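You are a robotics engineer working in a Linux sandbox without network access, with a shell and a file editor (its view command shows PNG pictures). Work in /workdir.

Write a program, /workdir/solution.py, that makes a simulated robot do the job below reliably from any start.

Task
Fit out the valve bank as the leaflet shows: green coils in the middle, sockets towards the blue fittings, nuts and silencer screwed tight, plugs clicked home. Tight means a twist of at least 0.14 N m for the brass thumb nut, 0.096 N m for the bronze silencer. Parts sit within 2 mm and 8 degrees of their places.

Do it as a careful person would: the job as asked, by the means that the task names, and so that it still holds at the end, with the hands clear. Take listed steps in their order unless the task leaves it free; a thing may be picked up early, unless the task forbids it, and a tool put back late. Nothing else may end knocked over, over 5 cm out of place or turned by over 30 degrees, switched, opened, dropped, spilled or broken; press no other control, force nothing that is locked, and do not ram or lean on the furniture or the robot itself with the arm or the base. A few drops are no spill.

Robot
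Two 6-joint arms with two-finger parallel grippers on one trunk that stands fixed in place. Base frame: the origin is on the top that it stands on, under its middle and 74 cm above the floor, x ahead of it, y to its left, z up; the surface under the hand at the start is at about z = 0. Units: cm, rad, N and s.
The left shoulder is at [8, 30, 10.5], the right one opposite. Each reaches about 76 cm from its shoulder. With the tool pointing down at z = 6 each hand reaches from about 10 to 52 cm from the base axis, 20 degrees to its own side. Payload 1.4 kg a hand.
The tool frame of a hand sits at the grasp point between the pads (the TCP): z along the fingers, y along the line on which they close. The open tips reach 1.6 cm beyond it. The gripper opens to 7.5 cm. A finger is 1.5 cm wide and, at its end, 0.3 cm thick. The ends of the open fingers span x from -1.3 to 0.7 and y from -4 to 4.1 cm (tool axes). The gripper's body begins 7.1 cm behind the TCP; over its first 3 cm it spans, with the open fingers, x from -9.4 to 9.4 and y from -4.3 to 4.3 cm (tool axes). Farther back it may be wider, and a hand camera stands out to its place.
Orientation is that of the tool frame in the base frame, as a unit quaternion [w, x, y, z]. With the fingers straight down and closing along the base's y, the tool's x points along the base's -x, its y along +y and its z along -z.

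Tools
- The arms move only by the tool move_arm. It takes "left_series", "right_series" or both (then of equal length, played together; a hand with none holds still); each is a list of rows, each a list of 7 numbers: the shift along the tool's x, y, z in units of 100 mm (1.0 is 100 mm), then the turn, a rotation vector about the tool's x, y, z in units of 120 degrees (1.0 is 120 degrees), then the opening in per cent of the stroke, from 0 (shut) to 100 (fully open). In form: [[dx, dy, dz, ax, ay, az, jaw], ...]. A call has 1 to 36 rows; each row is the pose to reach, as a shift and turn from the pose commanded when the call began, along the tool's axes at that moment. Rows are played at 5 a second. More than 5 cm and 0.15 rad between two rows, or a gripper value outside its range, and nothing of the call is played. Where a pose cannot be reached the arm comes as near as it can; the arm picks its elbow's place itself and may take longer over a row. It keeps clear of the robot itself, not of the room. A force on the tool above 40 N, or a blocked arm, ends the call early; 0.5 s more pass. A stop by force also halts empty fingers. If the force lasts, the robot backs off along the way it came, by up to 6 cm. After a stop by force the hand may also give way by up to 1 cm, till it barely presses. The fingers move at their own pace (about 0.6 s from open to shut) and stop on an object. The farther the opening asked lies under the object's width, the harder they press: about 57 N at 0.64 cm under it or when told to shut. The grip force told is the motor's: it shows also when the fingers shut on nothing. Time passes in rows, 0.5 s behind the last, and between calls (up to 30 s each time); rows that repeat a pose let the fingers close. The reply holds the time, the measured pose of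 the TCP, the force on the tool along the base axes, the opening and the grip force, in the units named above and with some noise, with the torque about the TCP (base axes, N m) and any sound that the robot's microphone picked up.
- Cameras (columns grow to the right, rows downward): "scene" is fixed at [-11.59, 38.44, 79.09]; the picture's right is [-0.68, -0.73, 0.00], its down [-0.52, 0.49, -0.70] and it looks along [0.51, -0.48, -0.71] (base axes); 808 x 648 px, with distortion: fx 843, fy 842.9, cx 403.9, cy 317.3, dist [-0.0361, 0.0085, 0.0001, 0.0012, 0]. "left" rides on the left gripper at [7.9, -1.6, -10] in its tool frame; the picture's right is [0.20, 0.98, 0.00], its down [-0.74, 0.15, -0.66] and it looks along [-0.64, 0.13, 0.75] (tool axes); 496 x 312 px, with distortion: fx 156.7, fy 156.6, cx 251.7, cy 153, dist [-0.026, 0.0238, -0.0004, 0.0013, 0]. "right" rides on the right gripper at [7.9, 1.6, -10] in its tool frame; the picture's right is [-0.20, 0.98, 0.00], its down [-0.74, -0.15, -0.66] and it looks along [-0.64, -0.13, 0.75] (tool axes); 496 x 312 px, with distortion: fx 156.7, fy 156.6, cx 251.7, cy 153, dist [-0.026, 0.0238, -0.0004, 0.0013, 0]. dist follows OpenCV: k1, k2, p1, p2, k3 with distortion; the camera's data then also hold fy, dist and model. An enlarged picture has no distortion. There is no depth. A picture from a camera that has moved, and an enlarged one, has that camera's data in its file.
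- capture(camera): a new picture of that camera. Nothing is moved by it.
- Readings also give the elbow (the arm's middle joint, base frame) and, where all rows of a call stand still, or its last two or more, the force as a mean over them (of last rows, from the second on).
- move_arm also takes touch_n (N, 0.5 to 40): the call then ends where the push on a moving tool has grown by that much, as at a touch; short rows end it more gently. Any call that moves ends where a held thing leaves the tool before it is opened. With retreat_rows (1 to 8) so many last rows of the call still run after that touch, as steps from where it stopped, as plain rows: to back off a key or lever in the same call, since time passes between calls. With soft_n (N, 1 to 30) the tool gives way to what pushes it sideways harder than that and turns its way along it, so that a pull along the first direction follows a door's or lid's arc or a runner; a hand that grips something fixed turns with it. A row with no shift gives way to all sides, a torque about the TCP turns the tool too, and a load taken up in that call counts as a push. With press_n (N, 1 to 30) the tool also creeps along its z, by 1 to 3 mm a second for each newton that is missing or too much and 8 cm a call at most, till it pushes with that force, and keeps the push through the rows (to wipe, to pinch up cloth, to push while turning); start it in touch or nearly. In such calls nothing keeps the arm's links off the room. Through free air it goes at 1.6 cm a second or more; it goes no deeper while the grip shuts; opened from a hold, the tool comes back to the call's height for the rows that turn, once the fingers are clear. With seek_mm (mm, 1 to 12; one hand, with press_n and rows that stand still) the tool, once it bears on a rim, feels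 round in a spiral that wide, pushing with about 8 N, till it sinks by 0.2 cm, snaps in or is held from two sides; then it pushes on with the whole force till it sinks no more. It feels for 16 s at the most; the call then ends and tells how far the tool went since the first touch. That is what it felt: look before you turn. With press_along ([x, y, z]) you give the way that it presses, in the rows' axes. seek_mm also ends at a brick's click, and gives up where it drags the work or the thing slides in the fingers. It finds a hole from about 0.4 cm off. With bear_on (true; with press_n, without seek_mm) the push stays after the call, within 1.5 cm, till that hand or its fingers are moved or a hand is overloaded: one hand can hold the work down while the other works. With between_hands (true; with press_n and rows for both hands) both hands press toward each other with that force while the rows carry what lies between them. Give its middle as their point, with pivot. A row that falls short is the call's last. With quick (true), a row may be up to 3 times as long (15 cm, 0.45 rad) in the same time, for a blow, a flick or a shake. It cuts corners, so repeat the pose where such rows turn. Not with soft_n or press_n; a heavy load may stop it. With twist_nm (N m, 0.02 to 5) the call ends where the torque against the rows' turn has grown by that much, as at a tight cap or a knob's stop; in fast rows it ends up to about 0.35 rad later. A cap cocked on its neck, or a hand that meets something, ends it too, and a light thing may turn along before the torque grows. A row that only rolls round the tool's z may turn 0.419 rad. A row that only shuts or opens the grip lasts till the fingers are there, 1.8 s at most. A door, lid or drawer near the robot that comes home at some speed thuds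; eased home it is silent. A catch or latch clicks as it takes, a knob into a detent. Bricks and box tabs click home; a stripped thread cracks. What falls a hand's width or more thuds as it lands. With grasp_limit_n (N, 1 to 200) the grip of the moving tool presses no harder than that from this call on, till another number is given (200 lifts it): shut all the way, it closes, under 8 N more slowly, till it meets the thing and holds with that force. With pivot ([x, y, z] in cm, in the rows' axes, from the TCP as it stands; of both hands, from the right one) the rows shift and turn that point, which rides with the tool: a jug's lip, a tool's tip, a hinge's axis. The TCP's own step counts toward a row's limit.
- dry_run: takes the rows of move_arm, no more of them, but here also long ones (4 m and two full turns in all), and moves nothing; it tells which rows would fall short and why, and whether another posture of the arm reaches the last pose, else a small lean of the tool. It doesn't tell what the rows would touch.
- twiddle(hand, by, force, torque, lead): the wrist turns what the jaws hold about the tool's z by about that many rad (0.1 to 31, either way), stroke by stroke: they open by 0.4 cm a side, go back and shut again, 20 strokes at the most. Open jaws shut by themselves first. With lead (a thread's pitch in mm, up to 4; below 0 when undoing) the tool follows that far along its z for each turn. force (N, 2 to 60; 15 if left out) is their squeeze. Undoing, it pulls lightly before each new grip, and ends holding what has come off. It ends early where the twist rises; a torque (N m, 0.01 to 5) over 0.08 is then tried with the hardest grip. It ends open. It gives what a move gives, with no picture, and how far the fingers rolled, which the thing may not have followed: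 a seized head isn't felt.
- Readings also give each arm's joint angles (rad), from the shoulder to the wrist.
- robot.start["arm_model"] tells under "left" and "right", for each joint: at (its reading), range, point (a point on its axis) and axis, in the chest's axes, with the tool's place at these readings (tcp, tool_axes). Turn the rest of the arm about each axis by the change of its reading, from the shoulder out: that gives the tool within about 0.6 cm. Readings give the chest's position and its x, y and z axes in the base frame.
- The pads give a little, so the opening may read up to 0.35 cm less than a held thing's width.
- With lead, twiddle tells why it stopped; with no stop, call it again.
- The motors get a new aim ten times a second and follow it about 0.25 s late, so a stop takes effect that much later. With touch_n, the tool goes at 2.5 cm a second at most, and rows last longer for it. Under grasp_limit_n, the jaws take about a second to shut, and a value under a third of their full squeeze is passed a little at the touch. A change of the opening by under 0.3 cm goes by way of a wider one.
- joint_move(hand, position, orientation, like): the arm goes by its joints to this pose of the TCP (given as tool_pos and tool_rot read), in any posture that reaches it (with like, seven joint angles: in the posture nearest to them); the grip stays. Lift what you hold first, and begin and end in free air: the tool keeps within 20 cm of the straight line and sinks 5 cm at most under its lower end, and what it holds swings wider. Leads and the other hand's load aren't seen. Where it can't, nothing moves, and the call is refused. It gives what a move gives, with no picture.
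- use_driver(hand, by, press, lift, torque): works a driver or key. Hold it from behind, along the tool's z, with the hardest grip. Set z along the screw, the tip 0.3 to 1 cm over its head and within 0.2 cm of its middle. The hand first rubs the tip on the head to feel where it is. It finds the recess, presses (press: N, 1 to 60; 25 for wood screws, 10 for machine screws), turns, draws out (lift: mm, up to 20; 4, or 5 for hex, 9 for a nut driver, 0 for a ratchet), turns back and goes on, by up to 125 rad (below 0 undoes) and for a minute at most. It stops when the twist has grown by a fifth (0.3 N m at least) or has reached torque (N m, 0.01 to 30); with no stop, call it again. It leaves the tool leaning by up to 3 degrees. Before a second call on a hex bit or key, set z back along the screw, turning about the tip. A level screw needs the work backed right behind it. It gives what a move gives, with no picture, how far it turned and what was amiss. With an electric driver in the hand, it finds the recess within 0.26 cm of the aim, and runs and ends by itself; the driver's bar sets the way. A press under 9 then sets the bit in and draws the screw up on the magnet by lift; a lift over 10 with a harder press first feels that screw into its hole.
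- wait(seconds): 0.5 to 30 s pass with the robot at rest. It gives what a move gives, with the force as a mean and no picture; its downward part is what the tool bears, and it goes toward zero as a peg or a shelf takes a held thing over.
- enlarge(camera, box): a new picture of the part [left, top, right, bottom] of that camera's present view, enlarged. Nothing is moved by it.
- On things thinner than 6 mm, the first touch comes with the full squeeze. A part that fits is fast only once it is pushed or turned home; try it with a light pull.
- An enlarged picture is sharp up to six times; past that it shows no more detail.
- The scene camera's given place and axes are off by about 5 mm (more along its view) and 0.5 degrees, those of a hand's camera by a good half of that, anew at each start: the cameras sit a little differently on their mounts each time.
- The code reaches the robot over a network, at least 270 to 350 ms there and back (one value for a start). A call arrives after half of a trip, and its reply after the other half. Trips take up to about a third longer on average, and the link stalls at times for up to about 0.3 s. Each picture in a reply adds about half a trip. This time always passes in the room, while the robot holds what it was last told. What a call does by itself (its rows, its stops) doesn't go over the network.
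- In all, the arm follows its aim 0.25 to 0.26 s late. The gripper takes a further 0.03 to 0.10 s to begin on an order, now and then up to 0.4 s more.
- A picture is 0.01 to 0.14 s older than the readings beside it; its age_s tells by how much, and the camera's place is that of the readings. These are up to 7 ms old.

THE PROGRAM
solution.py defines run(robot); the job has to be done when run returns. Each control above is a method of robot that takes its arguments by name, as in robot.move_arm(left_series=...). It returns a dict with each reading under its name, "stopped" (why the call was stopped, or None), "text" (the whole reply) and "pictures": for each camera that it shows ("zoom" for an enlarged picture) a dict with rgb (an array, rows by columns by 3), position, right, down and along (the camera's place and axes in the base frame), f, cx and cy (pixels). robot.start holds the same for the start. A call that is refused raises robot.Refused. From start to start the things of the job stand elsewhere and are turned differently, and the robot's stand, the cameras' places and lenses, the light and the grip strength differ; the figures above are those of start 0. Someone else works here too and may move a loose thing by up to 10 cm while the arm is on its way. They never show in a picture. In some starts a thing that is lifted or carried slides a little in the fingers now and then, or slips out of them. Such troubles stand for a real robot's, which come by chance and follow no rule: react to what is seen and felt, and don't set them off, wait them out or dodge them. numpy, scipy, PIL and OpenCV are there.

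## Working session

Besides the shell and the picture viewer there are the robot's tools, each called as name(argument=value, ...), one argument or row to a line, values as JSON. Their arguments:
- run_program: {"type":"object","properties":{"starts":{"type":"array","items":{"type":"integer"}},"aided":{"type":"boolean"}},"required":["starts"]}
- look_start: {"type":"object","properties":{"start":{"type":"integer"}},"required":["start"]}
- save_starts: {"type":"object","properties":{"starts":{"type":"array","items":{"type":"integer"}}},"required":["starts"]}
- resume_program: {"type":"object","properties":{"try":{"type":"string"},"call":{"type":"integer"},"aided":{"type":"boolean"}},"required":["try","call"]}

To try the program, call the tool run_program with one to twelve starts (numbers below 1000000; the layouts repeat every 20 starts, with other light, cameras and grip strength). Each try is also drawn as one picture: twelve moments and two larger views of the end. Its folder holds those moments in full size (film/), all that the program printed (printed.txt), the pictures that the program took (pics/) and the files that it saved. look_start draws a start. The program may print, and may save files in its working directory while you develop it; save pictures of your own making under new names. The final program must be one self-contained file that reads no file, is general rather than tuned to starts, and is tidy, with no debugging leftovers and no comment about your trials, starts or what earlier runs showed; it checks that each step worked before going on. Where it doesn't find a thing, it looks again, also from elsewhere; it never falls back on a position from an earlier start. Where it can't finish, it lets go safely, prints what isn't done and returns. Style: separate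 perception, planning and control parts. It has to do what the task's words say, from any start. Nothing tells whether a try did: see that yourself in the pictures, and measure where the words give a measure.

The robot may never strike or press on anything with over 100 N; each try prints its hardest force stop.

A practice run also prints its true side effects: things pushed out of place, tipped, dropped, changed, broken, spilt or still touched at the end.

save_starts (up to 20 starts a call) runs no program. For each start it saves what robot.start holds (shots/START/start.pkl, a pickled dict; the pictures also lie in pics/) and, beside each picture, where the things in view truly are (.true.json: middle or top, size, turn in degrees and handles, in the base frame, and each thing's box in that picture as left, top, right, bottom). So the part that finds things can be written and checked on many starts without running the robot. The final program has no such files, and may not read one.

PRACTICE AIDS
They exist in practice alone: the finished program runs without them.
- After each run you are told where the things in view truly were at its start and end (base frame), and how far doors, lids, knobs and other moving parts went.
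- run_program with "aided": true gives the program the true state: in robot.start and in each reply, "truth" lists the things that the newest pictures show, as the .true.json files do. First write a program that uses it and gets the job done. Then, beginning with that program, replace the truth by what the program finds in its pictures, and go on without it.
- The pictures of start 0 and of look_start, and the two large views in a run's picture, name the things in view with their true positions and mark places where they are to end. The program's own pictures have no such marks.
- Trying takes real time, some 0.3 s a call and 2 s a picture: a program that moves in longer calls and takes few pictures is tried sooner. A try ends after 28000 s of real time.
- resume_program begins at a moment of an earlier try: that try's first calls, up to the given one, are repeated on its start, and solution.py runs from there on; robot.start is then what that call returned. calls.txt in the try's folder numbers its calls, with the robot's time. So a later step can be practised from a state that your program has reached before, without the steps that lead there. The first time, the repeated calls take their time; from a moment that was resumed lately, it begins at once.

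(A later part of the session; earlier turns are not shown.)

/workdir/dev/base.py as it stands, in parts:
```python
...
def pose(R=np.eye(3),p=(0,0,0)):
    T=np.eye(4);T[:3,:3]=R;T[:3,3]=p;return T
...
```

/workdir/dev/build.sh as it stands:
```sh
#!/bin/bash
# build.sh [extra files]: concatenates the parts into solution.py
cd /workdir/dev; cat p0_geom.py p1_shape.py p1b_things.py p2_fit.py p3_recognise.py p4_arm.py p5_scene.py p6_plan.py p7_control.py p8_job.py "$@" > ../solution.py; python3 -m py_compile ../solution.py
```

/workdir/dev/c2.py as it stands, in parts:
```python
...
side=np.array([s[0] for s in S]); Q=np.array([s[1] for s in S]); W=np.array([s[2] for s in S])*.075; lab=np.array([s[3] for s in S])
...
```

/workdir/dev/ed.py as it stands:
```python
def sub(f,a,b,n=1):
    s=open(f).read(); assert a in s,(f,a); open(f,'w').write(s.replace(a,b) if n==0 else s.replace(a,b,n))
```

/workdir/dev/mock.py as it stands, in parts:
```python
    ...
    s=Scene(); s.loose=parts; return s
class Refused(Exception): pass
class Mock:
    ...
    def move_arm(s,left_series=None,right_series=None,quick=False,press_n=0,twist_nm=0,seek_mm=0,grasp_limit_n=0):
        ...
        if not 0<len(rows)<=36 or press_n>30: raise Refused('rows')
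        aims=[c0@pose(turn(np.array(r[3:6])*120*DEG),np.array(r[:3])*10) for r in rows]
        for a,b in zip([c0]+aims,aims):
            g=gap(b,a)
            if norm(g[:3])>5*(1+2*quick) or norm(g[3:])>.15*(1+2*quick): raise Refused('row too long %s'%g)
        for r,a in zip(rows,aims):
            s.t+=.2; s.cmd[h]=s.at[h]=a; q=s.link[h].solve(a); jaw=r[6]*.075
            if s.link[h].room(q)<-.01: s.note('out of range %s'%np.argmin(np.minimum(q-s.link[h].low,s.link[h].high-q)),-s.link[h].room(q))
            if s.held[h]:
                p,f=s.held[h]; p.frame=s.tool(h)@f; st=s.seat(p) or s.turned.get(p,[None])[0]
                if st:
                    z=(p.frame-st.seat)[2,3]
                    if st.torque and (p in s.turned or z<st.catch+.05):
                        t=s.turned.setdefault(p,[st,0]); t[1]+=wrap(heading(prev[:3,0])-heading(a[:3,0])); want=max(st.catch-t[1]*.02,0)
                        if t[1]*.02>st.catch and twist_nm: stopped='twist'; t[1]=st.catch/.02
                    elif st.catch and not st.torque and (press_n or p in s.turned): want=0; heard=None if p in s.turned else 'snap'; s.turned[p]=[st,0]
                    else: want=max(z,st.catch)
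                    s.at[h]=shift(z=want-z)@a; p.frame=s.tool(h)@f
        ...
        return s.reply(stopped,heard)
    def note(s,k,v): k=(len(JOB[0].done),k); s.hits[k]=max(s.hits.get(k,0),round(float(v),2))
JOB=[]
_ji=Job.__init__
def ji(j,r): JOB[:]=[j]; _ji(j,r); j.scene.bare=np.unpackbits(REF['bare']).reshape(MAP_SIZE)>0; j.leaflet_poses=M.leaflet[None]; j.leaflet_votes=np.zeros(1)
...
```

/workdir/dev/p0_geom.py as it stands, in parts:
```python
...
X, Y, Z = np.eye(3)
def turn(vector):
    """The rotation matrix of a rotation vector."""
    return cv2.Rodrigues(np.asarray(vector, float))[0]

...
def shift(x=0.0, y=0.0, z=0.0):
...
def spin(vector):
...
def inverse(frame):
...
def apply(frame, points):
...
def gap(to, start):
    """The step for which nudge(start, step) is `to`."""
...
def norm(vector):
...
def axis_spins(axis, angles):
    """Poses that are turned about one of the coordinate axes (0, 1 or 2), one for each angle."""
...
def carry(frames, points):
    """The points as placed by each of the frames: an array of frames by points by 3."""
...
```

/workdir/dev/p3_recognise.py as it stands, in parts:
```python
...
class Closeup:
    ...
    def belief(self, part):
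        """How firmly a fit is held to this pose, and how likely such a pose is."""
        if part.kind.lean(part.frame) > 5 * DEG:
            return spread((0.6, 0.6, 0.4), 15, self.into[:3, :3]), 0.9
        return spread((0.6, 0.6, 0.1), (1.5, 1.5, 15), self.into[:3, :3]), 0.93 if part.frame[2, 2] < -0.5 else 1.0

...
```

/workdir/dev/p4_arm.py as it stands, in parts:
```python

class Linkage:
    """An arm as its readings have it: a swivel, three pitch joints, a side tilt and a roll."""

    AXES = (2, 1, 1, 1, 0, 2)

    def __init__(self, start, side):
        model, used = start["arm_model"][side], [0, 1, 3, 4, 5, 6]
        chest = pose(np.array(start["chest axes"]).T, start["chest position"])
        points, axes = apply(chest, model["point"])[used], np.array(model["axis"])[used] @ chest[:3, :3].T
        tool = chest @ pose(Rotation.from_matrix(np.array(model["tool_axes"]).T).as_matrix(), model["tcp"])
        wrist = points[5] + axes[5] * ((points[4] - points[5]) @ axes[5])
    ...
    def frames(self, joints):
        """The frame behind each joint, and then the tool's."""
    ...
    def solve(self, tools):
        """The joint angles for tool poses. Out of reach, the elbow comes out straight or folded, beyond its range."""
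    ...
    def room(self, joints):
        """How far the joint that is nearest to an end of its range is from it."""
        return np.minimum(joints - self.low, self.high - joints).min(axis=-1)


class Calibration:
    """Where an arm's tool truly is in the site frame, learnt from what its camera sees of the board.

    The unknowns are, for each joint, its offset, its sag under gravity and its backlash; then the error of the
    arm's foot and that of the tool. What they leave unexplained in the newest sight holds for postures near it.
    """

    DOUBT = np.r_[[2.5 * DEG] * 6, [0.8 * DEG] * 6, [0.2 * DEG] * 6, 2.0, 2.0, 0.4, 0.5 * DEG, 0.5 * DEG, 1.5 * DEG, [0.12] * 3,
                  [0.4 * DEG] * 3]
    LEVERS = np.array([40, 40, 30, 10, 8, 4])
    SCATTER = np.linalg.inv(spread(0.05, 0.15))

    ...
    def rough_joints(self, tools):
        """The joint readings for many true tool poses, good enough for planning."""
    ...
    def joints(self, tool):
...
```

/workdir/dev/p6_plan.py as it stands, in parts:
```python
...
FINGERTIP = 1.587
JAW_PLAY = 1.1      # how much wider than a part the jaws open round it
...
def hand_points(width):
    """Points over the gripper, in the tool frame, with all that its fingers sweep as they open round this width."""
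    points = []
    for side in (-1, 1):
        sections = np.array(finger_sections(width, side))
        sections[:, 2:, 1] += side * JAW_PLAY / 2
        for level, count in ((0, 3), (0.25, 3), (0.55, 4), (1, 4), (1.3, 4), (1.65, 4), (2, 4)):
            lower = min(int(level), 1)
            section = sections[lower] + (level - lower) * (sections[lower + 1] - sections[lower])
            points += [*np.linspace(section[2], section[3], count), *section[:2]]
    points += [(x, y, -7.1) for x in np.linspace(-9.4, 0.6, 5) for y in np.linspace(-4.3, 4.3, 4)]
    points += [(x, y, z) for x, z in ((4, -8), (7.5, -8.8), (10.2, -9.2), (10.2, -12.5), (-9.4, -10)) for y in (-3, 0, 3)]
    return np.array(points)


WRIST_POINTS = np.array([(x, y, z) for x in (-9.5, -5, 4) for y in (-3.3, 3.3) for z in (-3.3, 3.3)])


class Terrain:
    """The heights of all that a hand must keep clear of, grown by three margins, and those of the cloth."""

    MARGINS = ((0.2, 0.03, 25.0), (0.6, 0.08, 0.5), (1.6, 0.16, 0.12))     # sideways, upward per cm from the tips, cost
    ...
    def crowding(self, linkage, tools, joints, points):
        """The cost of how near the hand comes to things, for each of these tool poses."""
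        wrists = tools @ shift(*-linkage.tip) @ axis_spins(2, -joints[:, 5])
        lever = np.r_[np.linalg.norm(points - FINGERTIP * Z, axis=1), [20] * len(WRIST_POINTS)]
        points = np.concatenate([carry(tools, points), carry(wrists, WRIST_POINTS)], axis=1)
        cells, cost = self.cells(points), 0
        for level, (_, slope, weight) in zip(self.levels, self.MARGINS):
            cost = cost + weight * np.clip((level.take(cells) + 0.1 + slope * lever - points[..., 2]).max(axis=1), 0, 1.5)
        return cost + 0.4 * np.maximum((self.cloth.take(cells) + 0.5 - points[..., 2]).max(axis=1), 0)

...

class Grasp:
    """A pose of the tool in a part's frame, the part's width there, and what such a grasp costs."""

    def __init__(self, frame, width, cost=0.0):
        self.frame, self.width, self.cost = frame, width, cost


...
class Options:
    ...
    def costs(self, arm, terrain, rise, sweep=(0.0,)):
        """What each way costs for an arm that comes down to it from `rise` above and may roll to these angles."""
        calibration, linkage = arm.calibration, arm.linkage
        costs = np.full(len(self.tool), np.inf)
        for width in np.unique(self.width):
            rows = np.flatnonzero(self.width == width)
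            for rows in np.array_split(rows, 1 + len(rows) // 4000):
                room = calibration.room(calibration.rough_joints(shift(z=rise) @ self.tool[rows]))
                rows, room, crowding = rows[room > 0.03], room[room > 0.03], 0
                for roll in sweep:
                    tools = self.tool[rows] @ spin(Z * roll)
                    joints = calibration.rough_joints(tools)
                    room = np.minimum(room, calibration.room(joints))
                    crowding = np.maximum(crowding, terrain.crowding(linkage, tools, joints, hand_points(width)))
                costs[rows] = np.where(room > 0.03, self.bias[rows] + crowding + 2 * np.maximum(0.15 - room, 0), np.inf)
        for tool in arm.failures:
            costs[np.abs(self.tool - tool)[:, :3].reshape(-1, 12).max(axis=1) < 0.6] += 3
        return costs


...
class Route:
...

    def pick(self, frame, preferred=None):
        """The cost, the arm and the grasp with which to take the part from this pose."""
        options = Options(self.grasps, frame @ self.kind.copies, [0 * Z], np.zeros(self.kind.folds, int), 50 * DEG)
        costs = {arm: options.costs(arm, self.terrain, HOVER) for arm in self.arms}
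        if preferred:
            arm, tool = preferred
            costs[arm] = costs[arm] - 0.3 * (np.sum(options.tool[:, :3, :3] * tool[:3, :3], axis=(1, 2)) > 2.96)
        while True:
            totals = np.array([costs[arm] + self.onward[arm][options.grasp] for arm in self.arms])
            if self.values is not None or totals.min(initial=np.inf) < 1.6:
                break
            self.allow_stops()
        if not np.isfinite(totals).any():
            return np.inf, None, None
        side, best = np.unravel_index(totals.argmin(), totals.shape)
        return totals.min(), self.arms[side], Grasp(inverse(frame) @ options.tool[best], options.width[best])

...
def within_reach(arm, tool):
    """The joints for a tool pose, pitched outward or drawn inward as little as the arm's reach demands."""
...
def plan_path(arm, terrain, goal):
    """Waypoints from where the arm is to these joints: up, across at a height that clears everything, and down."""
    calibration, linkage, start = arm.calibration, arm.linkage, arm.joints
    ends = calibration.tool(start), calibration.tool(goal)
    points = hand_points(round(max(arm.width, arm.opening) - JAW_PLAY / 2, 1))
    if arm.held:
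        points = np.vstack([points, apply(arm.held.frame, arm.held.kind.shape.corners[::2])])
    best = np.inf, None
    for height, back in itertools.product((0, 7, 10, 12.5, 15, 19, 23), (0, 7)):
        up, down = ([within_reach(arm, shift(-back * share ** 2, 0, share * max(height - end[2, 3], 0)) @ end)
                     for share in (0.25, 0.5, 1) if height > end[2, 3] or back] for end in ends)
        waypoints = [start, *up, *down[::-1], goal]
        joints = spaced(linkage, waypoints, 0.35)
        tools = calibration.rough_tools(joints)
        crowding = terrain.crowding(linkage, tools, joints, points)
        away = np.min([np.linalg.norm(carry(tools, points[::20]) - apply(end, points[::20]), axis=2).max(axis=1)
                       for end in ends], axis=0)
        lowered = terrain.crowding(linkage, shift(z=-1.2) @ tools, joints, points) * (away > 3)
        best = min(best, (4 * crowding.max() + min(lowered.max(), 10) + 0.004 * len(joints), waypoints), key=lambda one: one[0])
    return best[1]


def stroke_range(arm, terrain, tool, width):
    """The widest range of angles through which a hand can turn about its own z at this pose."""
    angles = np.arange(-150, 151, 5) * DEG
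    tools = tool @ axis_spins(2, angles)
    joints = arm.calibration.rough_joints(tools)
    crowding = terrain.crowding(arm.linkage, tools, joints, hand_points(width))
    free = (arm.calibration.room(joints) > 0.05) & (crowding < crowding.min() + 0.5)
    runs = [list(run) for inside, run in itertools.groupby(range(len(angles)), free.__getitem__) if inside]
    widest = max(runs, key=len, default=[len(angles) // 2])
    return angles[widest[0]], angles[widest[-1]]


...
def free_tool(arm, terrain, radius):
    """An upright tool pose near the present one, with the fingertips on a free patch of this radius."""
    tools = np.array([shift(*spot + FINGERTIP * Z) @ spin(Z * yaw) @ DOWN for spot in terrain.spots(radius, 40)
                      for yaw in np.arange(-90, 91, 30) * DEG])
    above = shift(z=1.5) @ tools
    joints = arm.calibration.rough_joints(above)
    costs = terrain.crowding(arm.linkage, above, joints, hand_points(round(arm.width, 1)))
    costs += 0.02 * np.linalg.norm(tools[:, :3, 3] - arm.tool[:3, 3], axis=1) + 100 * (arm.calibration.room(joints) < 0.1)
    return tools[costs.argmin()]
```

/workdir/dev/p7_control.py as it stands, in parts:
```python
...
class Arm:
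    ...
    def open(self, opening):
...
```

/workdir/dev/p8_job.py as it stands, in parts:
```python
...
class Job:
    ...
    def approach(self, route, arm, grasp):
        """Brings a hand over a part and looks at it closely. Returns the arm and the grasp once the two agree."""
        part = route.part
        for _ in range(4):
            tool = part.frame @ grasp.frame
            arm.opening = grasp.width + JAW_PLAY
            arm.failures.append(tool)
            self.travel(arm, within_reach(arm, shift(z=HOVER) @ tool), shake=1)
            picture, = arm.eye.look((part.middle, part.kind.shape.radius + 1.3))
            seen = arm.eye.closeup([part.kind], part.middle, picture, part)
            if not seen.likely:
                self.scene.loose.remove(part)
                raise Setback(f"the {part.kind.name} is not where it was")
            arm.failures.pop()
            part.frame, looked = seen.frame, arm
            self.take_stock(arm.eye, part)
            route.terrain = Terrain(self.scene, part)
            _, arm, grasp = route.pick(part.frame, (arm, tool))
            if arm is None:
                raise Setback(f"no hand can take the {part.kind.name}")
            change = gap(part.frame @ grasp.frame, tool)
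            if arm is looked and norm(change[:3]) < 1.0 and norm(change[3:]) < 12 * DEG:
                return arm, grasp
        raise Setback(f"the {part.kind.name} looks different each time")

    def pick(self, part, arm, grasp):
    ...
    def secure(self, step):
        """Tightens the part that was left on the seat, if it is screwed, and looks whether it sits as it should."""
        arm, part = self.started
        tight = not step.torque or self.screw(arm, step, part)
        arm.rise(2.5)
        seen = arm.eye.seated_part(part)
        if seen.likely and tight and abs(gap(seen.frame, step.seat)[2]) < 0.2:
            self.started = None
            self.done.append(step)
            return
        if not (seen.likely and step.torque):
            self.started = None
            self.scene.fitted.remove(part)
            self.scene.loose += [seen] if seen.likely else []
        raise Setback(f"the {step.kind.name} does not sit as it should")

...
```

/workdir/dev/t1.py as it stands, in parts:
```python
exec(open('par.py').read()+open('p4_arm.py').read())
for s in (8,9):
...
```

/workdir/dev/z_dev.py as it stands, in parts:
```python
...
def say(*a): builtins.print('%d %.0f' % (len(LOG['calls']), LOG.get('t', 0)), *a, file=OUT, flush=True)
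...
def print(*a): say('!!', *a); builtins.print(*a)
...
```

```bash
cd /workdir/dev; cat ed.py; python3 - <<'EOF'
from ed import sub
sub('p4_arm.py','''        return np.minimum(joints - self.low, self.high - joints).min(axis=-1)
''','''        return np.minimum(joints - self.low, self.high - joints).min(axis=-1)

    def clearance(self, joints, points):
        """How far these points on the tool, and the wrist, stay from the robot's feet, upper arms and trunk."""
        _, shoulder, _, _, wrist, _, tool = self.frames(joints)
        points = np.concatenate([carry(tool, points), carry(wrist, WRIST_POINTS + self.links[4][:3, 3])], axis=-2)
        x, y, z = np.moveaxis(points, -1, 0)
        ahead, aside = np.abs(x - self.foot[0]), np.abs(np.abs(y) - abs(self.foot[1]))
        feet = np.maximum(np.maximum(ahead - 3.8, aside - 10.8), z - 6.3)
        columns = np.hypot(np.hypot(ahead, aside), np.maximum(z - 10, 0) * (y * self.foot[1] > 0)) - 6
        out, across, up = np.moveaxis((points - shoulder[..., None, :3, 3]) @ shoulder[..., :3, :3], -1, 0)
        upper_arm = np.hypot(np.hypot(out + 0.11 * up, across), np.minimum(up, 0)) - 4.7
        return np.min([feet, columns, upper_arm, np.hypot(x - 1.5, y) - 7], axis=0).min(axis=-1)
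''')
sub('p4_arm.py','''

class Linkage:''','''

WRIST_POINTS = np.array([(x, y, z) for x in (-9.5, -5, 4) for y in (-3.3, 3.3) for z in (-3.3, 3.3)])


class Linkage:''')
sub('p6_plan.py','''WRIST_POINTS = np.array([(x, y, z) for x in (-9.5, -5, 4) for y in (-3.3, 3.3) for z in (-3.3, 3.3)])


''','')
sub('p4_arm.py','WRIST_POINTS + self.links[4][:3, 3]','WRIST_POINTS')
sub('p6_plan.py','''    points += [(x, y, z) for x, z in ((4, -8), (7.5, -8.8), (10.2, -9.2), (10.2, -12.5), (-9.4, -10)) for y in (-3, 0, 3)]''',
'''    points += [(x, y, z) for x, z in ((4, -8), (7.5, -8.8), (10.2, -9.2), (10.2, -12.5), (-9.4, -10)) for y in (-3, 0, 3)]''')
EOF
cat > c6.py <<'EOF'
from c2 import *
hp=hand_points(7.5-JAW_PLAY); d=L.clearance(Q,hp); T=F[6][:,:3,3]
wr=F[6]@shift(*-L.tip)@axis_spins(2,-Q[:,5]); print(np.abs(wr-F[4]).max())
for nm,m in(('trunk',np.abs(T[:,1])<10),('own',T[:,1]<-10),('other',T[:,1]>10)):
  for lo in(7,30):
    k=m&(lab>0)&(T[:,2]<lo)&(T[:,0]>10); print(nm,lo,k.sum(),np.percentile(d[k],[1,5,25,50,75,95,99,100]))
for n in np.argsort(-d*(lab>0)*(T[:,0]>10))[:16]: print(side[n],lab[n],'%.1f'%d[n],Q[n],T[n],F[6][n,:3,0],F[6][n,:3,2])
EOF
python3 c6.py
```

```text
def sub(f,a,b,n=1):
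    s=open(f).read(); assert a in s,(f,a); open(f,'w').write(s.replace(a,b) if n==0 else s.replace(a,b,n))
7.105427357601002e-15
trunk 7 135 [-6.77 -6.57 -5.9  -5.05 -4.43 -3.56 -1.94 -0.64]
trunk 30 221 [-6.79 -6.6  -6.13 -5.59 -4.85 -3.81 -1.7   0.41]
own 7 1028 [-4.31 -3.04 -0.62 -0.14  0.17  0.56  0.96  2.18]
own 30 1457 [-4.27 -3.1  -0.65 -0.12  0.16  0.54  1.15  2.18]
other 7 206 [-3.62 -3.16 -1.78 -0.41  0.23  0.9   1.43  1.58]
other 30 279 [-3.67 -3.25 -1.87 -0.6   0.13  0.8   1.42  1.58]
1 1 2.2 [-0.76  0.24  2.17  1.45 -0.32  1.37] [ 19.75 -30.15   1.53] [0.68 0.63 0.37] [-0.23  0.66 -0.71]
1 1 2.0 [ 0.09  0.03  2.17  1.55 -0.41  1.69] [ 16.68 -18.25   4.66] [0.24 0.94 0.26] [-0.56  0.35 -0.75]
1 1 1.6 [-1.58 -0.21  2.27  1.32 -0.75  1.16] [ 20.18 -43.19   8.57] [0.67 0.23 0.7 ] [ 0.68  0.17 -0.71]
1 2 1.6 [ 1.31  0.69  1.23  0.37 -0.25 -0.77] [19.87 27.06  3.8 ] [ 0.57 -0.5  -0.65] [-0.05  0.77 -0.64]
1 1 1.6 [ 0.18 -0.28  2.28  1.46 -0.67  1.53] [ 15.34 -14.3    8.59] [0.01 0.8  0.6 ] [-0.35  0.56 -0.75]
0 1 1.5 [-0.23 -0.42  2.15  1.57  0.17 -1.84] [ 17.75 -39.89   7.76] [ 0.07 -0.99  0.12] [-0.19 -0.13 -0.97]
0 2 1.5 [ 1.3   0.82  0.88  0.95 -0.33 -0.5 ] [17.25 23.2   2.38] [ 0.25 -0.8  -0.55] [-0.19  0.52 -0.83]
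1 1 1.5 [ 0.41 -0.57  2.34  1.25  0.13 -1.99] [ 24.3  -28.69   4.98] [ 0.72 -0.67  0.17] [ 0.17 -0.07 -0.98]
0 1 1.5 [ 1.13 -0.46  2.43  1.27  0.72 -1.21] [ 23.12 -26.82   7.4 ] [ 0.51 -0.56  0.65] [ 0.56 -0.35 -0.75]
0 2 1.4 [ 1.38  0.8   0.86  0.86  0.2  -0.43] [21.76 24.27  5.02] [ 0.25 -0.86 -0.46] [ 0.31  0.51 -0.8 ]
1 2 1.4 [ 1.34  0.69  1.21  0.41 -0.09 -0.9 ] [21.23 26.61  4.11] [ 0.67 -0.54 -0.51] [ 0.08  0.73 -0.68]
0 1 1.4 [ 1.39  0.71  1.13  0.71  0.03 -1.39] [21.14 24.34  3.66] [ 0.94 -0.34 -0.07] [ 0.14  0.54 -0.83]
1 1 1.4 [ 0.35 -0.48  2.28  1.34 -0.27  1.86] [ 17.74 -16.6    5.93] [-0.06  0.97  0.25] [-0.09  0.25 -0.96]
1 1 1.3 [-0.57 -0.54  2.16  1.55  0.17 -1.86] [ 14.33 -43.59   8.84] [-0.26 -0.95  0.15] [-0.11 -0.13 -0.99]
1 1 1.3 [ 0.69 -0.35  2.37  1.24  0.29 -1.53] [ 21.6  -28.78   2.38] [ 0.61 -0.74  0.29] [ 0.09 -0.3  -0.95]
0 1 1.3 [-0.2  -0.27  2.32  1.49  0.82 -1.43] [ 13.59 -46.96  10.24] [ 0.02 -0.69  0.72] [-0.4  -0.67 -0.63]
```

```bash
cd /workdir/dev; python3 - <<'EOF'
from ed import sub
sub('p4_arm.py','''WRIST_POINTS = np.array([(x, y, z) for x in (-9.5, -5, 4) for y in (-3.3, 3.3) for z in (-3.3, 3.3)])
''','''WRIST_POINTS = np.array([(x, y, z) for x in (-9.5, -5, 4) for y in (-3.3, 3.3) for z in (-3.3, 3.3)])
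CAMERA_POINTS = np.array([(x - 0.2 * y, y, z) for x, z in ((4, -8), (7.8, -8.8), (10.5, -9.2), (10.5, -12.5))
                          for y in (-0.6, 1.6, 3.8)])      # of the right hand; the left one's are mirrored
''')
sub('p4_arm.py','''    def clearance(self, joints, points):
        """How far these points on the tool, and the wrist, stay from the robot's feet, upper arms and trunk."""
        _, shoulder, _, _, wrist, _, tool = self.frames(joints)
        points = np.concatenate([carry(tool, points), carry(wrist, WRIST_POINTS)], axis=-2)
''','''    def hand(self, tools, joints, points):
        """These points of the tool, and those of its camera and its wrist, at each of the tool poses."""
        wrists = tools @ shift(*-self.tip) @ axis_spins(2, -joints[:, 5])
        points = np.vstack([points, CAMERA_POINTS * (1, -np.sign(self.foot[1]), 1)])
        return np.concatenate([carry(tools, points), carry(wrists, WRIST_POINTS)], axis=1)

    def clearance(self, joints, points):
        """How far the hand stays from the robot's own feet, upper arms and trunk."""
        _, shoulder, *_, tools = self.frames(joints)
        points = self.hand(tools, joints, points)
''')
sub('p4_arm.py','(points - shoulder[..., None, :3, 3]) @ shoulder[..., :3, :3]','(points - shoulder[:, None, :3, 3]) @ shoulder[:, :3, :3]')
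sub('p4_arm.py','np.hypot(x - 1.5, y) - 7], axis=0).min(axis=-1)','np.hypot(x - 1.5, y) - 4.5], axis=(0, 2))')
sub('p6_plan.py','''    points += [(x, y, z) for x, z in ((4, -8), (7.5, -8.8), (10.2, -9.2), (10.2, -12.5), (-9.4, -10)) for y in (-3, 0, 3)]''',
'''    points += [(-9.4, y, -10) for y in (-3, 0, 3)]''')
EOF
python3 c6.py | head -7
```

```text
7.105427357601002e-15
trunk 7 135 [-4.28 -4.1  -3.43 -2.56 -2.03 -1.06 -0.62  1.86]
trunk 30 221 [-4.29 -4.12 -3.63 -3.1  -2.36 -1.31 -0.6   1.86]
own 7 1028 [-2.21 -1.8  -0.61 -0.19  0.14  0.54  0.97  2.18]
own 30 1457 [-2.49 -1.82 -0.64 -0.16  0.14  0.54  1.15  2.18]
other 7 206 [-3.58 -2.97 -1.08 -0.24  0.28  1.16  1.54  1.6 ]
other 30 279 [-3.68 -3.18 -1.58 -0.37  0.21  0.89  1.5   1.6 ]
```

```bash
cd /workdir/dev; python3 - <<'EOF'
from ed import sub
sub('p6_plan.py','''        wrists = tools @ shift(*-linkage.tip) @ axis_spins(2, -joints[:, 5])
        lever = np.r_[np.linalg.norm(points - FINGERTIP * Z, axis=1), [20] * len(WRIST_POINTS)]
        points = np.concatenate([carry(tools, points), carry(wrists, WRIST_POINTS)], axis=1)
        cells, cost = self.cells(points), 0
''','''        points = linkage.hand(tools, joints, points)
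        lever = np.linalg.norm(points[:1] - carry(tools[:1], FINGERTIP * Z[None]), axis=2)
        cells, cost = self.cells(points), 0
''')
sub('p6_plan.py','''class Grasp:''','''def cramping(arm, joints, points):
    """The cost of how near the joints come to their stops and the hand to the robot's own body."""
    room, clearance = arm.calibration.room(joints), arm.linkage.clearance(joints, points)
    cost = 2 * np.maximum(0.15 - room, 0) + 30 * np.maximum(0.04 - room, 0)
    return cost + 0.3 * np.maximum(2.5 - clearance, 0) + 4 * np.maximum(0.9 - clearance, 0)


class Grasp:''')
sub('p6_plan.py','''                room = calibration.room(calibration.rough_joints(shift(z=rise) @ self.tool[rows]))
                rows, room, crowding = rows[room > 0.03], room[room > 0.03], 0
                for roll in sweep:
                    tools = self.tool[rows] @ spin(Z * roll)
                    joints = calibration.rough_joints(tools)
                    room = np.minimum(room, calibration.room(joints))
                    crowding = np.maximum(crowding, terrain.crowding(linkage, tools, joints, hand_points(width)))
                costs[rows] = np.where(room > 0.03, self.bias[rows] + crowding + 2 * np.maximum(0.15 - room, 0), np.inf)
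''','''                above = calibration.rough_joints(shift(z=rise) @ self.tool[rows])
                reached, points = calibration.room(above) > 0, hand_points(width)
                rows, cramp, crowding = rows[reached], cramping(arm, above[reached], points), 0
                for roll in sweep:
                    tools = self.tool[rows] @ spin(Z * roll)
                    joints = calibration.rough_joints(tools)
                    cramp = np.maximum(cramp, np.where(calibration.room(joints) > 0, cramping(arm, joints, points), np.inf))
                    crowding = np.maximum(crowding, terrain.crowding(linkage, tools, joints, points))
                costs[rows] = self.bias[rows] + cramp + crowding
''')
sub('p6_plan.py','''    def pick(self, frame, preferred=None):
        """The cost, the arm and the grasp with which to take the part from this pose."""''','''    def pick(self, frame, preferred=None):
        """The cost, the arm and the grasp with which to take the part from this pose.

        `preferred` is an arm, its tool pose, and what it is worth to keep to them.
        """''')
sub('p6_plan.py','''            arm, tool = preferred
            costs[arm] = costs[arm] - 0.3 * (np.sum(options.tool[:, :3, :3] * tool[:3, :3], axis=(1, 2)) > 2.96)''','''            arm, tool, worth = preferred
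            costs[arm] = costs[arm] - worth * (np.sum(options.tool[:, :3, :3] * tool[:3, :3], axis=(1, 2)) > 2.96)''')
sub('p8_job.py','''        for _ in range(4):
            tool = part.frame @ grasp.frame''','''        for worth in (0.3, 0.8, 2, 5):
            tool = part.frame @ grasp.frame''')
sub('p8_job.py','route.pick(part.frame, (arm, tool))','route.pick(part.frame, (arm, tool, worth))')
sub('p3_recognise.py','(1.5, 1.5, 15)','(0.6, 0.6, 15)')
sub('p6_plan.py','''    for height, back in itertools.product((0, 7, 10, 12.5, 15, 19, 23), (0, 7)):
        up, down = ([within_reach(arm, shift(-back * share ** 2, 0, share * max(height - end[2, 3], 0)) @ end)
                     for share in (0.25, 0.5, 1) if height > end[2, 3] or back] for end in ends)
''','''    for height, drift in itertools.product((0, 7, 10, 12.5, 15, 19, 23), (0, 7, 14)):
        up, down = ([within_reach(arm, shift(np.clip(6 - end[0, 3], -drift, drift) * share ** 2, 0,
                                             share * max(height - end[2, 3], 0)) @ end)
                     for share in (0.25, 0.5, 1) if height > end[2, 3] or drift] for end in ends)
''')
sub('p6_plan.py','''        best = min(best, (4 * crowding.max() + min(lowered.max(), 10) + 0.004 * len(joints), waypoints), key=lambda one: one[0])
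''','''        clearance = linkage.clearance(joints, points)
        cramp = 10 * max(0.6 - clearance.min(), 0) + 0.5 * np.max(np.maximum(2.5 - clearance, 0) * (away > 3))
        cost = 4 * crowding.max() + min(lowered.max(), 10) + cramp + 0.004 * len(joints)
        best = min(best, (cost, waypoints), key=lambda one: one[0])
''')
sub('p6_plan.py','''    free = (arm.calibration.room(joints) > 0.05) & (crowding < crowding.min() + 0.5)''','''    free = (cramping(arm, joints, hand_points(width)) < 0.21) & (crowding < crowding.min() + 0.5)''')
sub('p6_plan.py','''    costs += 0.02 * np.linalg.norm(tools[:, :3, 3] - arm.tool[:3, 3], axis=1) + 100 * (arm.calibration.room(joints) < 0.1)
''','''    costs += 0.02 * np.linalg.norm(tools[:, :3, 3] - arm.tool[:3, 3], axis=1) + 10 * cramping(arm, joints, points)
''')
sub('p6_plan.py','''    above = shift(z=1.5) @ tools
''','''    above, points = shift(z=1.5) @ tools, hand_points(round(arm.width, 1))
''')
sub('p6_plan.py','above, joints, hand_points(round(arm.width, 1)))','above, joints, points)')
sub('p8_job.py','abs(gap(seen.frame, step.seat)[2]) < 0.2:','abs(gap(seen.frame, step.seat)[2]) < (0.33 if step.catch else 0.2):')
# mock: self collision by the fitted boxes, and the picks
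sub('mock.py','''            if s.held[h]:
                p,f=s.held[h]; p.frame''','''            s.note('guard',-guard(q*((-1,1,1,1,-1,-1) if h=='left' else 1),s.w[h],s.link['right'],s.link['left'].solve(s.at['left']) if h=='right' else s.link['right'].solve(s.at['right'])*(-1,1,1,1,-1,-1),s.link['left']))
            if s.held[h]:
                p,f=s.held[h]; p.frame''')
sub('mock.py','''    def note(s,k,v): k=''','''    def note(s,k,v):
        if v>-.3: s.note2(k,v)
    def note2(s,k,v): k=''')
sub('mock.py','max(s.hits.get(k,0),','max(s.hits.get(k,-9),')
sub('mock.py','class Refused(','''GH,GB,GM=pickle.load(open('/workdir/dev/boxes2.pkl','rb')); GU=np.array([p for p in itertools.product((-1,-.33,.33,1),repeat=3) if (np.abs(p)==1).sum()>=2])
GH=[(b[0],apply(pose(turn(b[7:10]),b[1:4]),GU*b[4:7]),b[10]) for b in GH]; GB=[(b[0],pose(turn(b[7:10]),b[1:4]),np.array(b[4:7])) for b in GB]
def guard(q,w,L,qo,Lo):
    F=L.frames(q); O=Lo.frames(qo); P=np.vstack([apply(F[k],p+w/2*j*Y) for k,p,j in GH]); d=9
    for k,T,h in GB:
        for Fs in ([shift(*L.foot),shift(*Lo.foot)] if k=='base' else [shift()] if k=='trunk' else [F[k],O[k]]):
            e=np.abs(apply(inverse(Fs@T),P))-h; d=min(d,(np.linalg.norm(np.maximum(e,0),axis=-1)+np.minimum(e.max(-1),0)).min())
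    return d-GM
class Refused(''')
EOF
./build.sh z_dev.py; (python3 mock.py 0 0 9 12 13 16 > /tmp/a.txt & python3 mock.py 0 17 19 3 8 10 > /tmp/b.txt; wait); cat /tmp/a.txt /tmp/b.txt | cut -c1-600
```

```text
The valve bank is fitted out.
== 0 t 1174 cpu 80 done 13 downs 2 aside 0 cost>2: ['41.5', '41.8'] {(11, 'hit leaflet'): 0.09}
The valve bank is fitted out.
== 9 t 1071 cpu 74 done 13 downs 1 aside 0 cost>2: ['3.30', '3.60', '4.17'] {}
The valve bank is fitted out.
== 12 t 1099 cpu 83 done 13 downs 1 aside 0 cost>2: [] {}
The valve bank is fitted out.
== 13 t 1095 cpu 87 done 13 downs 2 aside 0 cost>2: ['14.4', '15.9', '16.2'] {(10, 'guard'): 1.64}
The valve bank is fitted out.
== 16 t 1102 cpu 91 done 13 downs 2 aside 0 cost>2: ['19.0', '19.3', '19.6'] {(7, 'hit board'): 0.51}
The valve bank is fitted out.
== 17 t 1165 cpu 99 done 13 downs 5 aside 0 cost>2: ['3.51', '40.3', '40.6'] {(11, 'hit board'): 0.06, (12, 'hit leaflet'): 0.09, (12, 'hit board'): 0.31}
The valve bank is fitted out.
== 19 t 1100 cpu 87 done 13 downs 2 aside 0 cost>2: ['3.48', '38.9', '39.2'] {(11, 'hit leaflet'): 0.08}
The valve bank is fitted out.
== 3 t 1197 cpu 92 done 13 downs 3 aside 0 cost>2: ['3.09', '3.33', '3.41'] {}
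The valve bank is fitted out.
== 8 t 1105 cpu 73 done 13 downs 0 aside 0 cost>2: [] {}
The valve bank is fitted out.
== 10 t 1120 cpu 93 done 13 downs 3 aside 0 cost>2: ['3.02', '3.08', '3.32'] {}
```

```bash
cd /workdir/dev; for n in 13 0 16 17 19 9; do echo == $n; grep -h "survey missing" /tmp/mock/log$n.txt | sed 's/  */ /g' | cut -c1-60; grep -h "route\|picked\|set down" /tmp/mock/log$n.txt | awk '/cost [1-9][0-9]\.|cost [3-9]\./{p=3} p>0{print; p--}' | tail -7 | sed 's/  */ /g' | cut -c1-130; done; python3 - <<'EOF'
import json,glob
for n in (0,13,16,17,19):
    T={}
    for f in glob.glob(f'/workdir/shots/{n}/pics/*.true.json'):
        d=json.load(open(f)); d=d if isinstance(d,list) else d['things']
        for t in d:
            if any(w in t['name'] for w in('plug','silen','leaf','board')) or t.get('tilt',0)>5: T[t['name'][-8:],tuple(t['centre'])]=(t.get('tilt'),t.get('yaw'))
    print(n,T)
EOF
```

```text
== 13
13 30 survey missing [0, 0, 0, 0, 0] leaflet [22. 0.] ['bla 
347 865 route [ 13.8 -30.1 1.1] cost 16.28 right cpu 1.5
347 865 route [-10.3 -18.7 1.55] cost 0.18 right cpu 0.0
348 869 route [-10.3 -18.7 1.55] cost -0.12 right cpu 0.0
365 904 route [ 13.8 -30.1 1.1] cost 16.28 right cpu 1.6
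366 909 route [ 13.8 -30.1 1.1] cost 15.98 right cpu 0.0
370 916 # picked right plug [ 13.8 -30.1 1.1] lean 45 w 2.0200000000000085 est [ 13.8 -30.1 4.1]
375 931 # set down [ 14.9 -24.7 1.5] tilt 0
== 0
13 29 survey missing [0, 0, 0, 0, 0] leaflet [22. 0.] ['bla 
399 914 route [ 21.2 -18.8 1.1] cost 41.83 right cpu 1.3
400 918 route [-11.2 -22.7 1.7] cost 0.24 right cpu 0.0
404 926 # picked right plug [-11.2 -22.7 1.7] lean 0 w 2.020000000000003 est [-11.2 -22.7 4.7]
417 954 route [ 21.2 -18.8 1.1] cost 41.83 right cpu 1.2
418 959 route [ 21.2 -18.8 1.1] cost 41.53 right cpu 0.0
422 966 # picked right plug [ 21.2 -18.8 1.1] lean 15 w 2.0200000000000022 est [ 21.2 -18.8 4.1]
427 982 # set down [-1.54 -8.66 5. ] tilt 90
== 16
13 30 survey missing [0, 0, 0, 0, 0] leaflet [22. 0.] ['bla 
192 482 route [ 19.8 -13.9 1.2] cost 19.60 right cpu 1.4
192 482 route [ -1.9 -11.1 4.53] cost 0.38 left cpu 0.0
194 490 route [ -1.9 -11.1 4.53] cost 0.08 left cpu 0.0
248 630 route [ 19.8 -13.9 1.2] cost 19.38 right cpu 1.5
250 638 route [ 19.8 -13.9 1.2] cost 19.08 right cpu 0.0
254 645 # picked right nut [ 19.8 -13.9 1.2] lean 13 w 2.1058442903127395 est [ 19.8 -13.9 4.2]
259 660 # set down [ -1.9 -11.1 3.99] tilt 0
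== 17
13 30 survey missing [0, 0, 0, 0, 0] leaflet [22. 0.] ['bla 
374 928 route [-10.3 -23.9 1.1] cost 20.15 right cpu 0.0
378 935 # picked right plug [-10.3 -23.9 1.1] lean 30 w 2.0200000000000005 est [-10.3 -23.9 4.1]
383 950 # set down [-1.1 -8.6 5. ] tilt 90
411 1016 route [ 21.3 -16.4 0.9] cost 40.69 right cpu 1.3
412 1022 route [ 21.3 -16.4 0.9] cost 40.39 right cpu 0.0
416 1029 # picked right silencer [ 21.3 -16.4 0.9] lean 49 w 1.55988465949092 est [ 21.3 -16.4 3.9]
421 1044 # set down [ 14.9 -25.1 1.5] tilt 0
== 19
13 29 survey missing [0, 0, 0, 0, 0] leaflet [22. 0.] ['bla 
356 892 route [ 21. -14.5 1.3] cost 39.21 right cpu 1.3
356 892 route [ -1.1 -10.3 5.54] cost 0.18 right cpu 0.0
357 897 route [ -1.1 -10.3 5.54] cost -0.12 right cpu 0.0
374 933 route [ 21. -14.5 1.3] cost 39.21 right cpu 1.3
375 938 route [ 21. -14.5 1.3] cost 38.91 right cpu 0.0
379 946 # picked right plug [ 21. -14.5 1.3] lean 39 w 2.020000000000005 est [ 21. -14.5 4.3]
392 977 route [ 9. -13. 3.3] cost 0.15 right cpu 0.0
== 9
13 30 survey missing [0, 0, 0, 0, 0] leaflet [22. 0.] ['bla 
337 837 route [-12.2 -25. 1.7] cost 3.12 left cpu 0.5
339 846 route [6.6 7.3 3.2] cost 0.06 left cpu 0.0
343 853 # picked left plug [6.6 7.3 3.2] lean 0 w 2.0200000000000014 est [6.6 7.3 6.2]
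356 881 route [-12.2 -25. 1.7] cost 3.60 left cpu 0.6
357 886 route [-12.2 -25. 1.7] cost 3.30 left cpu 0.0
361 893 # picked left plug [-12.2 -25. 1.7] lean 30 w 2.020000000000002 est [-12.2 -25. 4.7]
366 905 # set down [ 0.1 -21.9 1.5] tilt 0
0 {('tor plug', (30.2, -26.5, 3.2)): (0, 116.0), ('tor plug', (48.5, -17.7, 3.2)): (0, 26.0), ('tor plug', (51.6, -26.3, 1.1)): (90, -30.0), ('tor plug', (19.2, -30.2, 1.7)): (0, 159.0), ('silencer', (23.4, -28.0, 3.3)): (0, 152.0), ('ve board', (35.9, -7.5, 1.4)): (0, -90.0)}
13 {('tor plug', (22.1, -27.7, 1.7)): (0, -3.0), ('tor plug', (39.2, -27.6, 1.1)): (90, -173.0), ('tor plug', (38.4, -1.4, 3.2)): (0, -178.0), ('silencer', (36.2, -27.5, 1.8)): (0, 125.0), ('ve board', (30.9, 2.5, 1.4)): (0, -90.0)}
16 {('humb nut', (45.2, -6.4, 1.2)): (43, 164.0), ('tor plug', (41.7, -14.6, 3.2)): (0, 38.0), ('tor plug', (21.5, -14.5, 3.2)): (0, -54.0), ('tor plug', (33.2, -2.2, 3.2)): (0, 92.0), ('tor plug', (38.8, -19.2, 3.2)): (0, -146.0), ('silencer', (17.6, -21.2, 1.8)): (0, -97.0), ('ve board', (30.9, 7.5, 1.4)): (0, -90.0)}
17 {('tor plug', (15.1, -26.4, 1.1)): (90, -90.0), ('tor plug', (33.4, -22.1, 3.2)): (0, -78.0), ('tor plug', (14.8, -20.1, 1.1)): (90, -88.0), ('tor plug', (28.9, -18.0, 3.2)): (0, -76.0), ('silencer', (46.7, -18.9, 0.9)): (94, -177.0), ('ve board', (30.9, -2.5, 1.4)): (0, -90.0)}
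19 {('tor plug', (33.4, -19.8, 3.2)): (0, 134.0), ('tor plug', (46.1, -17.1, 3.2)): (0, -169.0), ('tor plug', (51.4, -12.0, 1.3)): (69, -168.0), ('tor plug', (20.2, -19.1, 1.1)): (90, 94.0), ('silencer', (39.4, -10.5, 3.3)): (0, 131.0), ('ve board', (35.9, 2.5, 1.4)): (0, -90.0)}
```

```bash
cd /workdir/dev; tail -qn1 ../runs/023*/log.txt; free -m; python3 - <<'EOF'
from ed import sub
sub('mock.py',"if v>-.3: s.note2(k,v)","if v>-.3: s.note2(k,v); say('NOTE',k,v,[s.link[h].solve(s.at[h]) for h in s.at],[s.tool(h)[:3,3] for h in s.at])")
EOF
/usr/bin/time -v python3 mock.py 0 13 2>&1 | grep "Maximum res\|=="; grep -B3 -A3 "NOTE guard" /tmp/mock/log13.txt | sed 's/array//g; s/  */ /g' | cut -c1-200
```

```text
836 1613 cpu 136.769075902
774 1541 cpu 115.40137299199999
774 1572 cpu 122.979136474
721 1422 cpu 119.425729334
               total        used        free      shared  buff/cache   available
Mem:            3984         324        3528          13         356        3660
Swap:              0           0           0
```

```bash
cd /workdir/dev; (python3 mock.py 0 13 & sleep 50; ps -eo rss,cmd | grep mock.py | head -1; wait); grep -B3 -A3 "NOTE guard" /tmp/mock/log13.txt | sed 's/array//g; s/  */ /g' | cut -c1-200
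```

```text
The valve bank is fitted out.
== 13 t 1095 cpu 72 done 13 downs 2 aside 0 cost>2: ['14.4', '15.9', '16.2'] {(10, 'guard'): 1.64}
337 841 STATE plug 2
337 841 route [-16.7 -24.7 1.7] cost 14.44 right cpu 0.4
337 841 route [ 13.8 -30.1 1.1] cost 16.28 right cpu 1.1
337 841 NOTE guard -0.008232893957215492 [([0.44, 0. , 1.18, 1.71, 0. , 0. ]), ([ 0.49, -0.11, 2.13, 1.58, -0.22, 0.43])] [([ 5.06, 38.91, 22. ]), ([-15. , -24.02, 6.78])]
337 841 NOTE guard 0.6661291819368421 [([0.44, 0. , 1.18, 1.71, 0. , 0. ]), ([ 0.47, -0.14, 2.18, 1.58, -0.23, 0.41])] [([ 5.06, 38.91, 22. ]), ([-16.08, -24.7 , 6.47])]
337 841 NOTE guard 0.8409175936451841 [([0.44, 0. , 1.18, 1.71, 0. , 0. ]), ([ 0.48, -0.13, 2.17, 1.6 , -0.2 , 0.44])] [([ 5.06, 38.91, 22. ]), ([-16.14, -24.96, 6.77])]
337 841 NOTE guard 0.827695427870056 [([0.44, 0. , 1.18, 1.71, 0. , 0. ]), ([ 0.46, -0.16, 2.19, 1.56, -0.24, 0.39])] [([ 5.06, 38.91, 22. ]), ([-16.03, -24.52, 6.27])]
337 841 NOTE guard 0.6850147917463517 [([0.44, 0. , 1.18, 1.71, 0. , 0. ]), ([ 0.47, -0.14, 2.18, 1.59, -0.22, 0.42])] [([ 5.06, 38.91, 22. ]), ([-16.11, -24.82, 6.6 ])]
337 841 NOTE guard 0.7012511325126701 [([0.44, 0. , 1.18, 1.71, 0. , 0. ]), ([ 0.46, -0.15, 2.19, 1.57, -0.23, 0.41])] [([ 5.06, 38.91, 22. ]), ([-16.06, -24.64, 6.4 ])]
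337 841 NOTE guard 0.6661291819368421 [([0.44, 0. , 1.18, 1.71, 0. , 0. ]), ([ 0.47, -0.14, 2.18, 1.58, -0.23, 0.41])] [([ 5.06, 38.91, 22. ]), ([-16.08, -24.7 , 6.47])]
338 845 route [-16.7 -24.7 1.7] cost 14.14 right cpu 0.0
338 845 NOTE guard 0.8538407199059294 [([0.44, 0. , 1.18, 1.71, 0. , 0. ]), ([ 0.47, -0.14, 2.19, 1.56, -0.23, 0.41])] [([ 5.06, 38.91, 22. ]), ([-16.08, -24.7 , 6.16])]
338 845 NOTE guard 1.1966836464587116 [([0.44, 0. , 1.18, 1.71, 0. , 0. ]), ([ 0.47, -0.12, 2.21, 1.53, -0.23, 0.41])] [([ 5.06, 38.91, 22. ]), ([-16.07, -24.7 , 5.54])]
338 845 NOTE guard 1.63639440544467 [([0.44, 0. , 1.18, 1.71, 0. , 0. ]), ([ 0.47, -0.1 , 2.23, 1.49, -0.23, 0.41])] [([ 5.06, 38.91, 22. ]), ([-16.08, -24.7 , 4.6 ])]
338 845 NOTE guard 1.4859803443556476 [([0.44, 0. , 1.18, 1.71, 0. , 0. ]), ([ 0.47, -0.08, 2.25, 1.46, -0.23, 0.41])] [([ 5.06, 38.91, 22. ]), ([-16.08, -24.7 , 3.98])]
338 845 NOTE guard 1.1751323836165462 [([0.44, 0. , 1.18, 1.71, 0. , 0. ]), ([ 0.47, -0.08, 2.25, 1.44, -0.23, 0.41])] [([ 5.06, 38.91, 22. ]), ([-16.08, -24.7 , 3.67])]
339 848 NOTE guard 1.1252195578703654 [([0.44, 0. , 1.18, 1.71, 0. , 0. ]), ([ 0.47, -0.08, 2.25, 1.44, -0.23, 0.41])] [([ 5.06, 38.91, 22. ]), ([-16.08, -24.7 , 3.62])]
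339 848 NOTE guard 1.0253755597995151 [([0.44, 0. , 1.18, 1.71, 0. , 0. ]), ([ 0.47, -0.07, 2.26, 1.43, -0.23, 0.41])] [([ 5.06, 38.91, 22. ]), ([-16.08, -24.7 , 3.52])]
339 848 NOTE guard 0.9754450558628277 [([0.44, 0. , 1.18, 1.71, 0. , 0. ]), ([ 0.47, -0.07, 2.26, 1.43, -0.23, 0.41])] [([ 5.06, 38.91, 22. ]), ([-16.08, -24.7 , 3.47])]
340 850 NOTE guard 0.9754450558628277 [([0.44, 0. , 1.18, 1.71, 0. , 0. ]), ([ 0.47, -0.07, 2.26, 1.43, -0.23, 0.41])] [([ 5.06, 38.91, 22. ]), ([-16.08, -24.7 , 3.47])]
341 851 NOTE guard 1.3032824651125003 [([0.44, 0. , 1.18, 1.71, 0. , 0. ]), ([ 0.47, -0.08, 2.25, 1.45, -0.23, 0.41])] [([ 5.06, 38.91, 22. ]), ([-16.08, -24.7 , 3.8 ])]
341 851 NOTE guard 1.626295356805965 [([0.44, 0. , 1.18, 1.71, 0. , 0. ]), ([ 0.47, -0.1 , 2.23, 1.48, -0.23, 0.41])] [([ 5.06, 38.91, 22. ]), ([-16.08, -24.7 , 4.47])]
341 851 NOTE guard 1.3036452166220025 [([0.44, 0. , 1.18, 1.71, 0. , 0. ]), ([ 0.47, -0.12, 2.21, 1.53, -0.23, 0.41])] [([ 5.06, 38.91, 22. ]), ([-16.08, -24.7 , 5.47])]
341 851 NOTE guard 0.8809284006593615 [([0.44, 0. , 1.18, 1.71, 0. , 0. ]), ([ 0.47, -0.14, 2.19, 1.56, -0.23, 0.41])] [([ 5.06, 38.91, 22. ]), ([-16.07, -24.7 , 6.14])]
341 851 NOTE guard 0.6609461081982201 [([0.44, 0. , 1.18, 1.71, 0. , 0. ]), ([ 0.47, -0.14, 2.18, 1.58, -0.23, 0.41])] [([ 5.06, 38.91, 22. ]), ([-16.08, -24.7 , 6.47])]
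342 852 # picked right plug [-16.7 -24.7 1.7] lean 30 w 2.0200000000000014 est [-16.7 -24.7 4.7]
342 852 NOTE guard -0.1511712501863124 [([0.44, 0. , 1.18, 1.71, 0. , 0. ]), ([ 0.44, -0.13, 2.13, 1.62, -0.22, 0.39])] [([ 5.06, 38.91, 22. ]), ([-15.16, -24.7 , 7.37])]
343 857 height 1.30 est [-10.3 -18.7 3. ]
344 861 # lined [-10.3 -18.7 0. ] lean 30 est [-10.3 -18.7 2.5]
347 865 # set down [-10.3 -18.7 0. ] tilt 0
```

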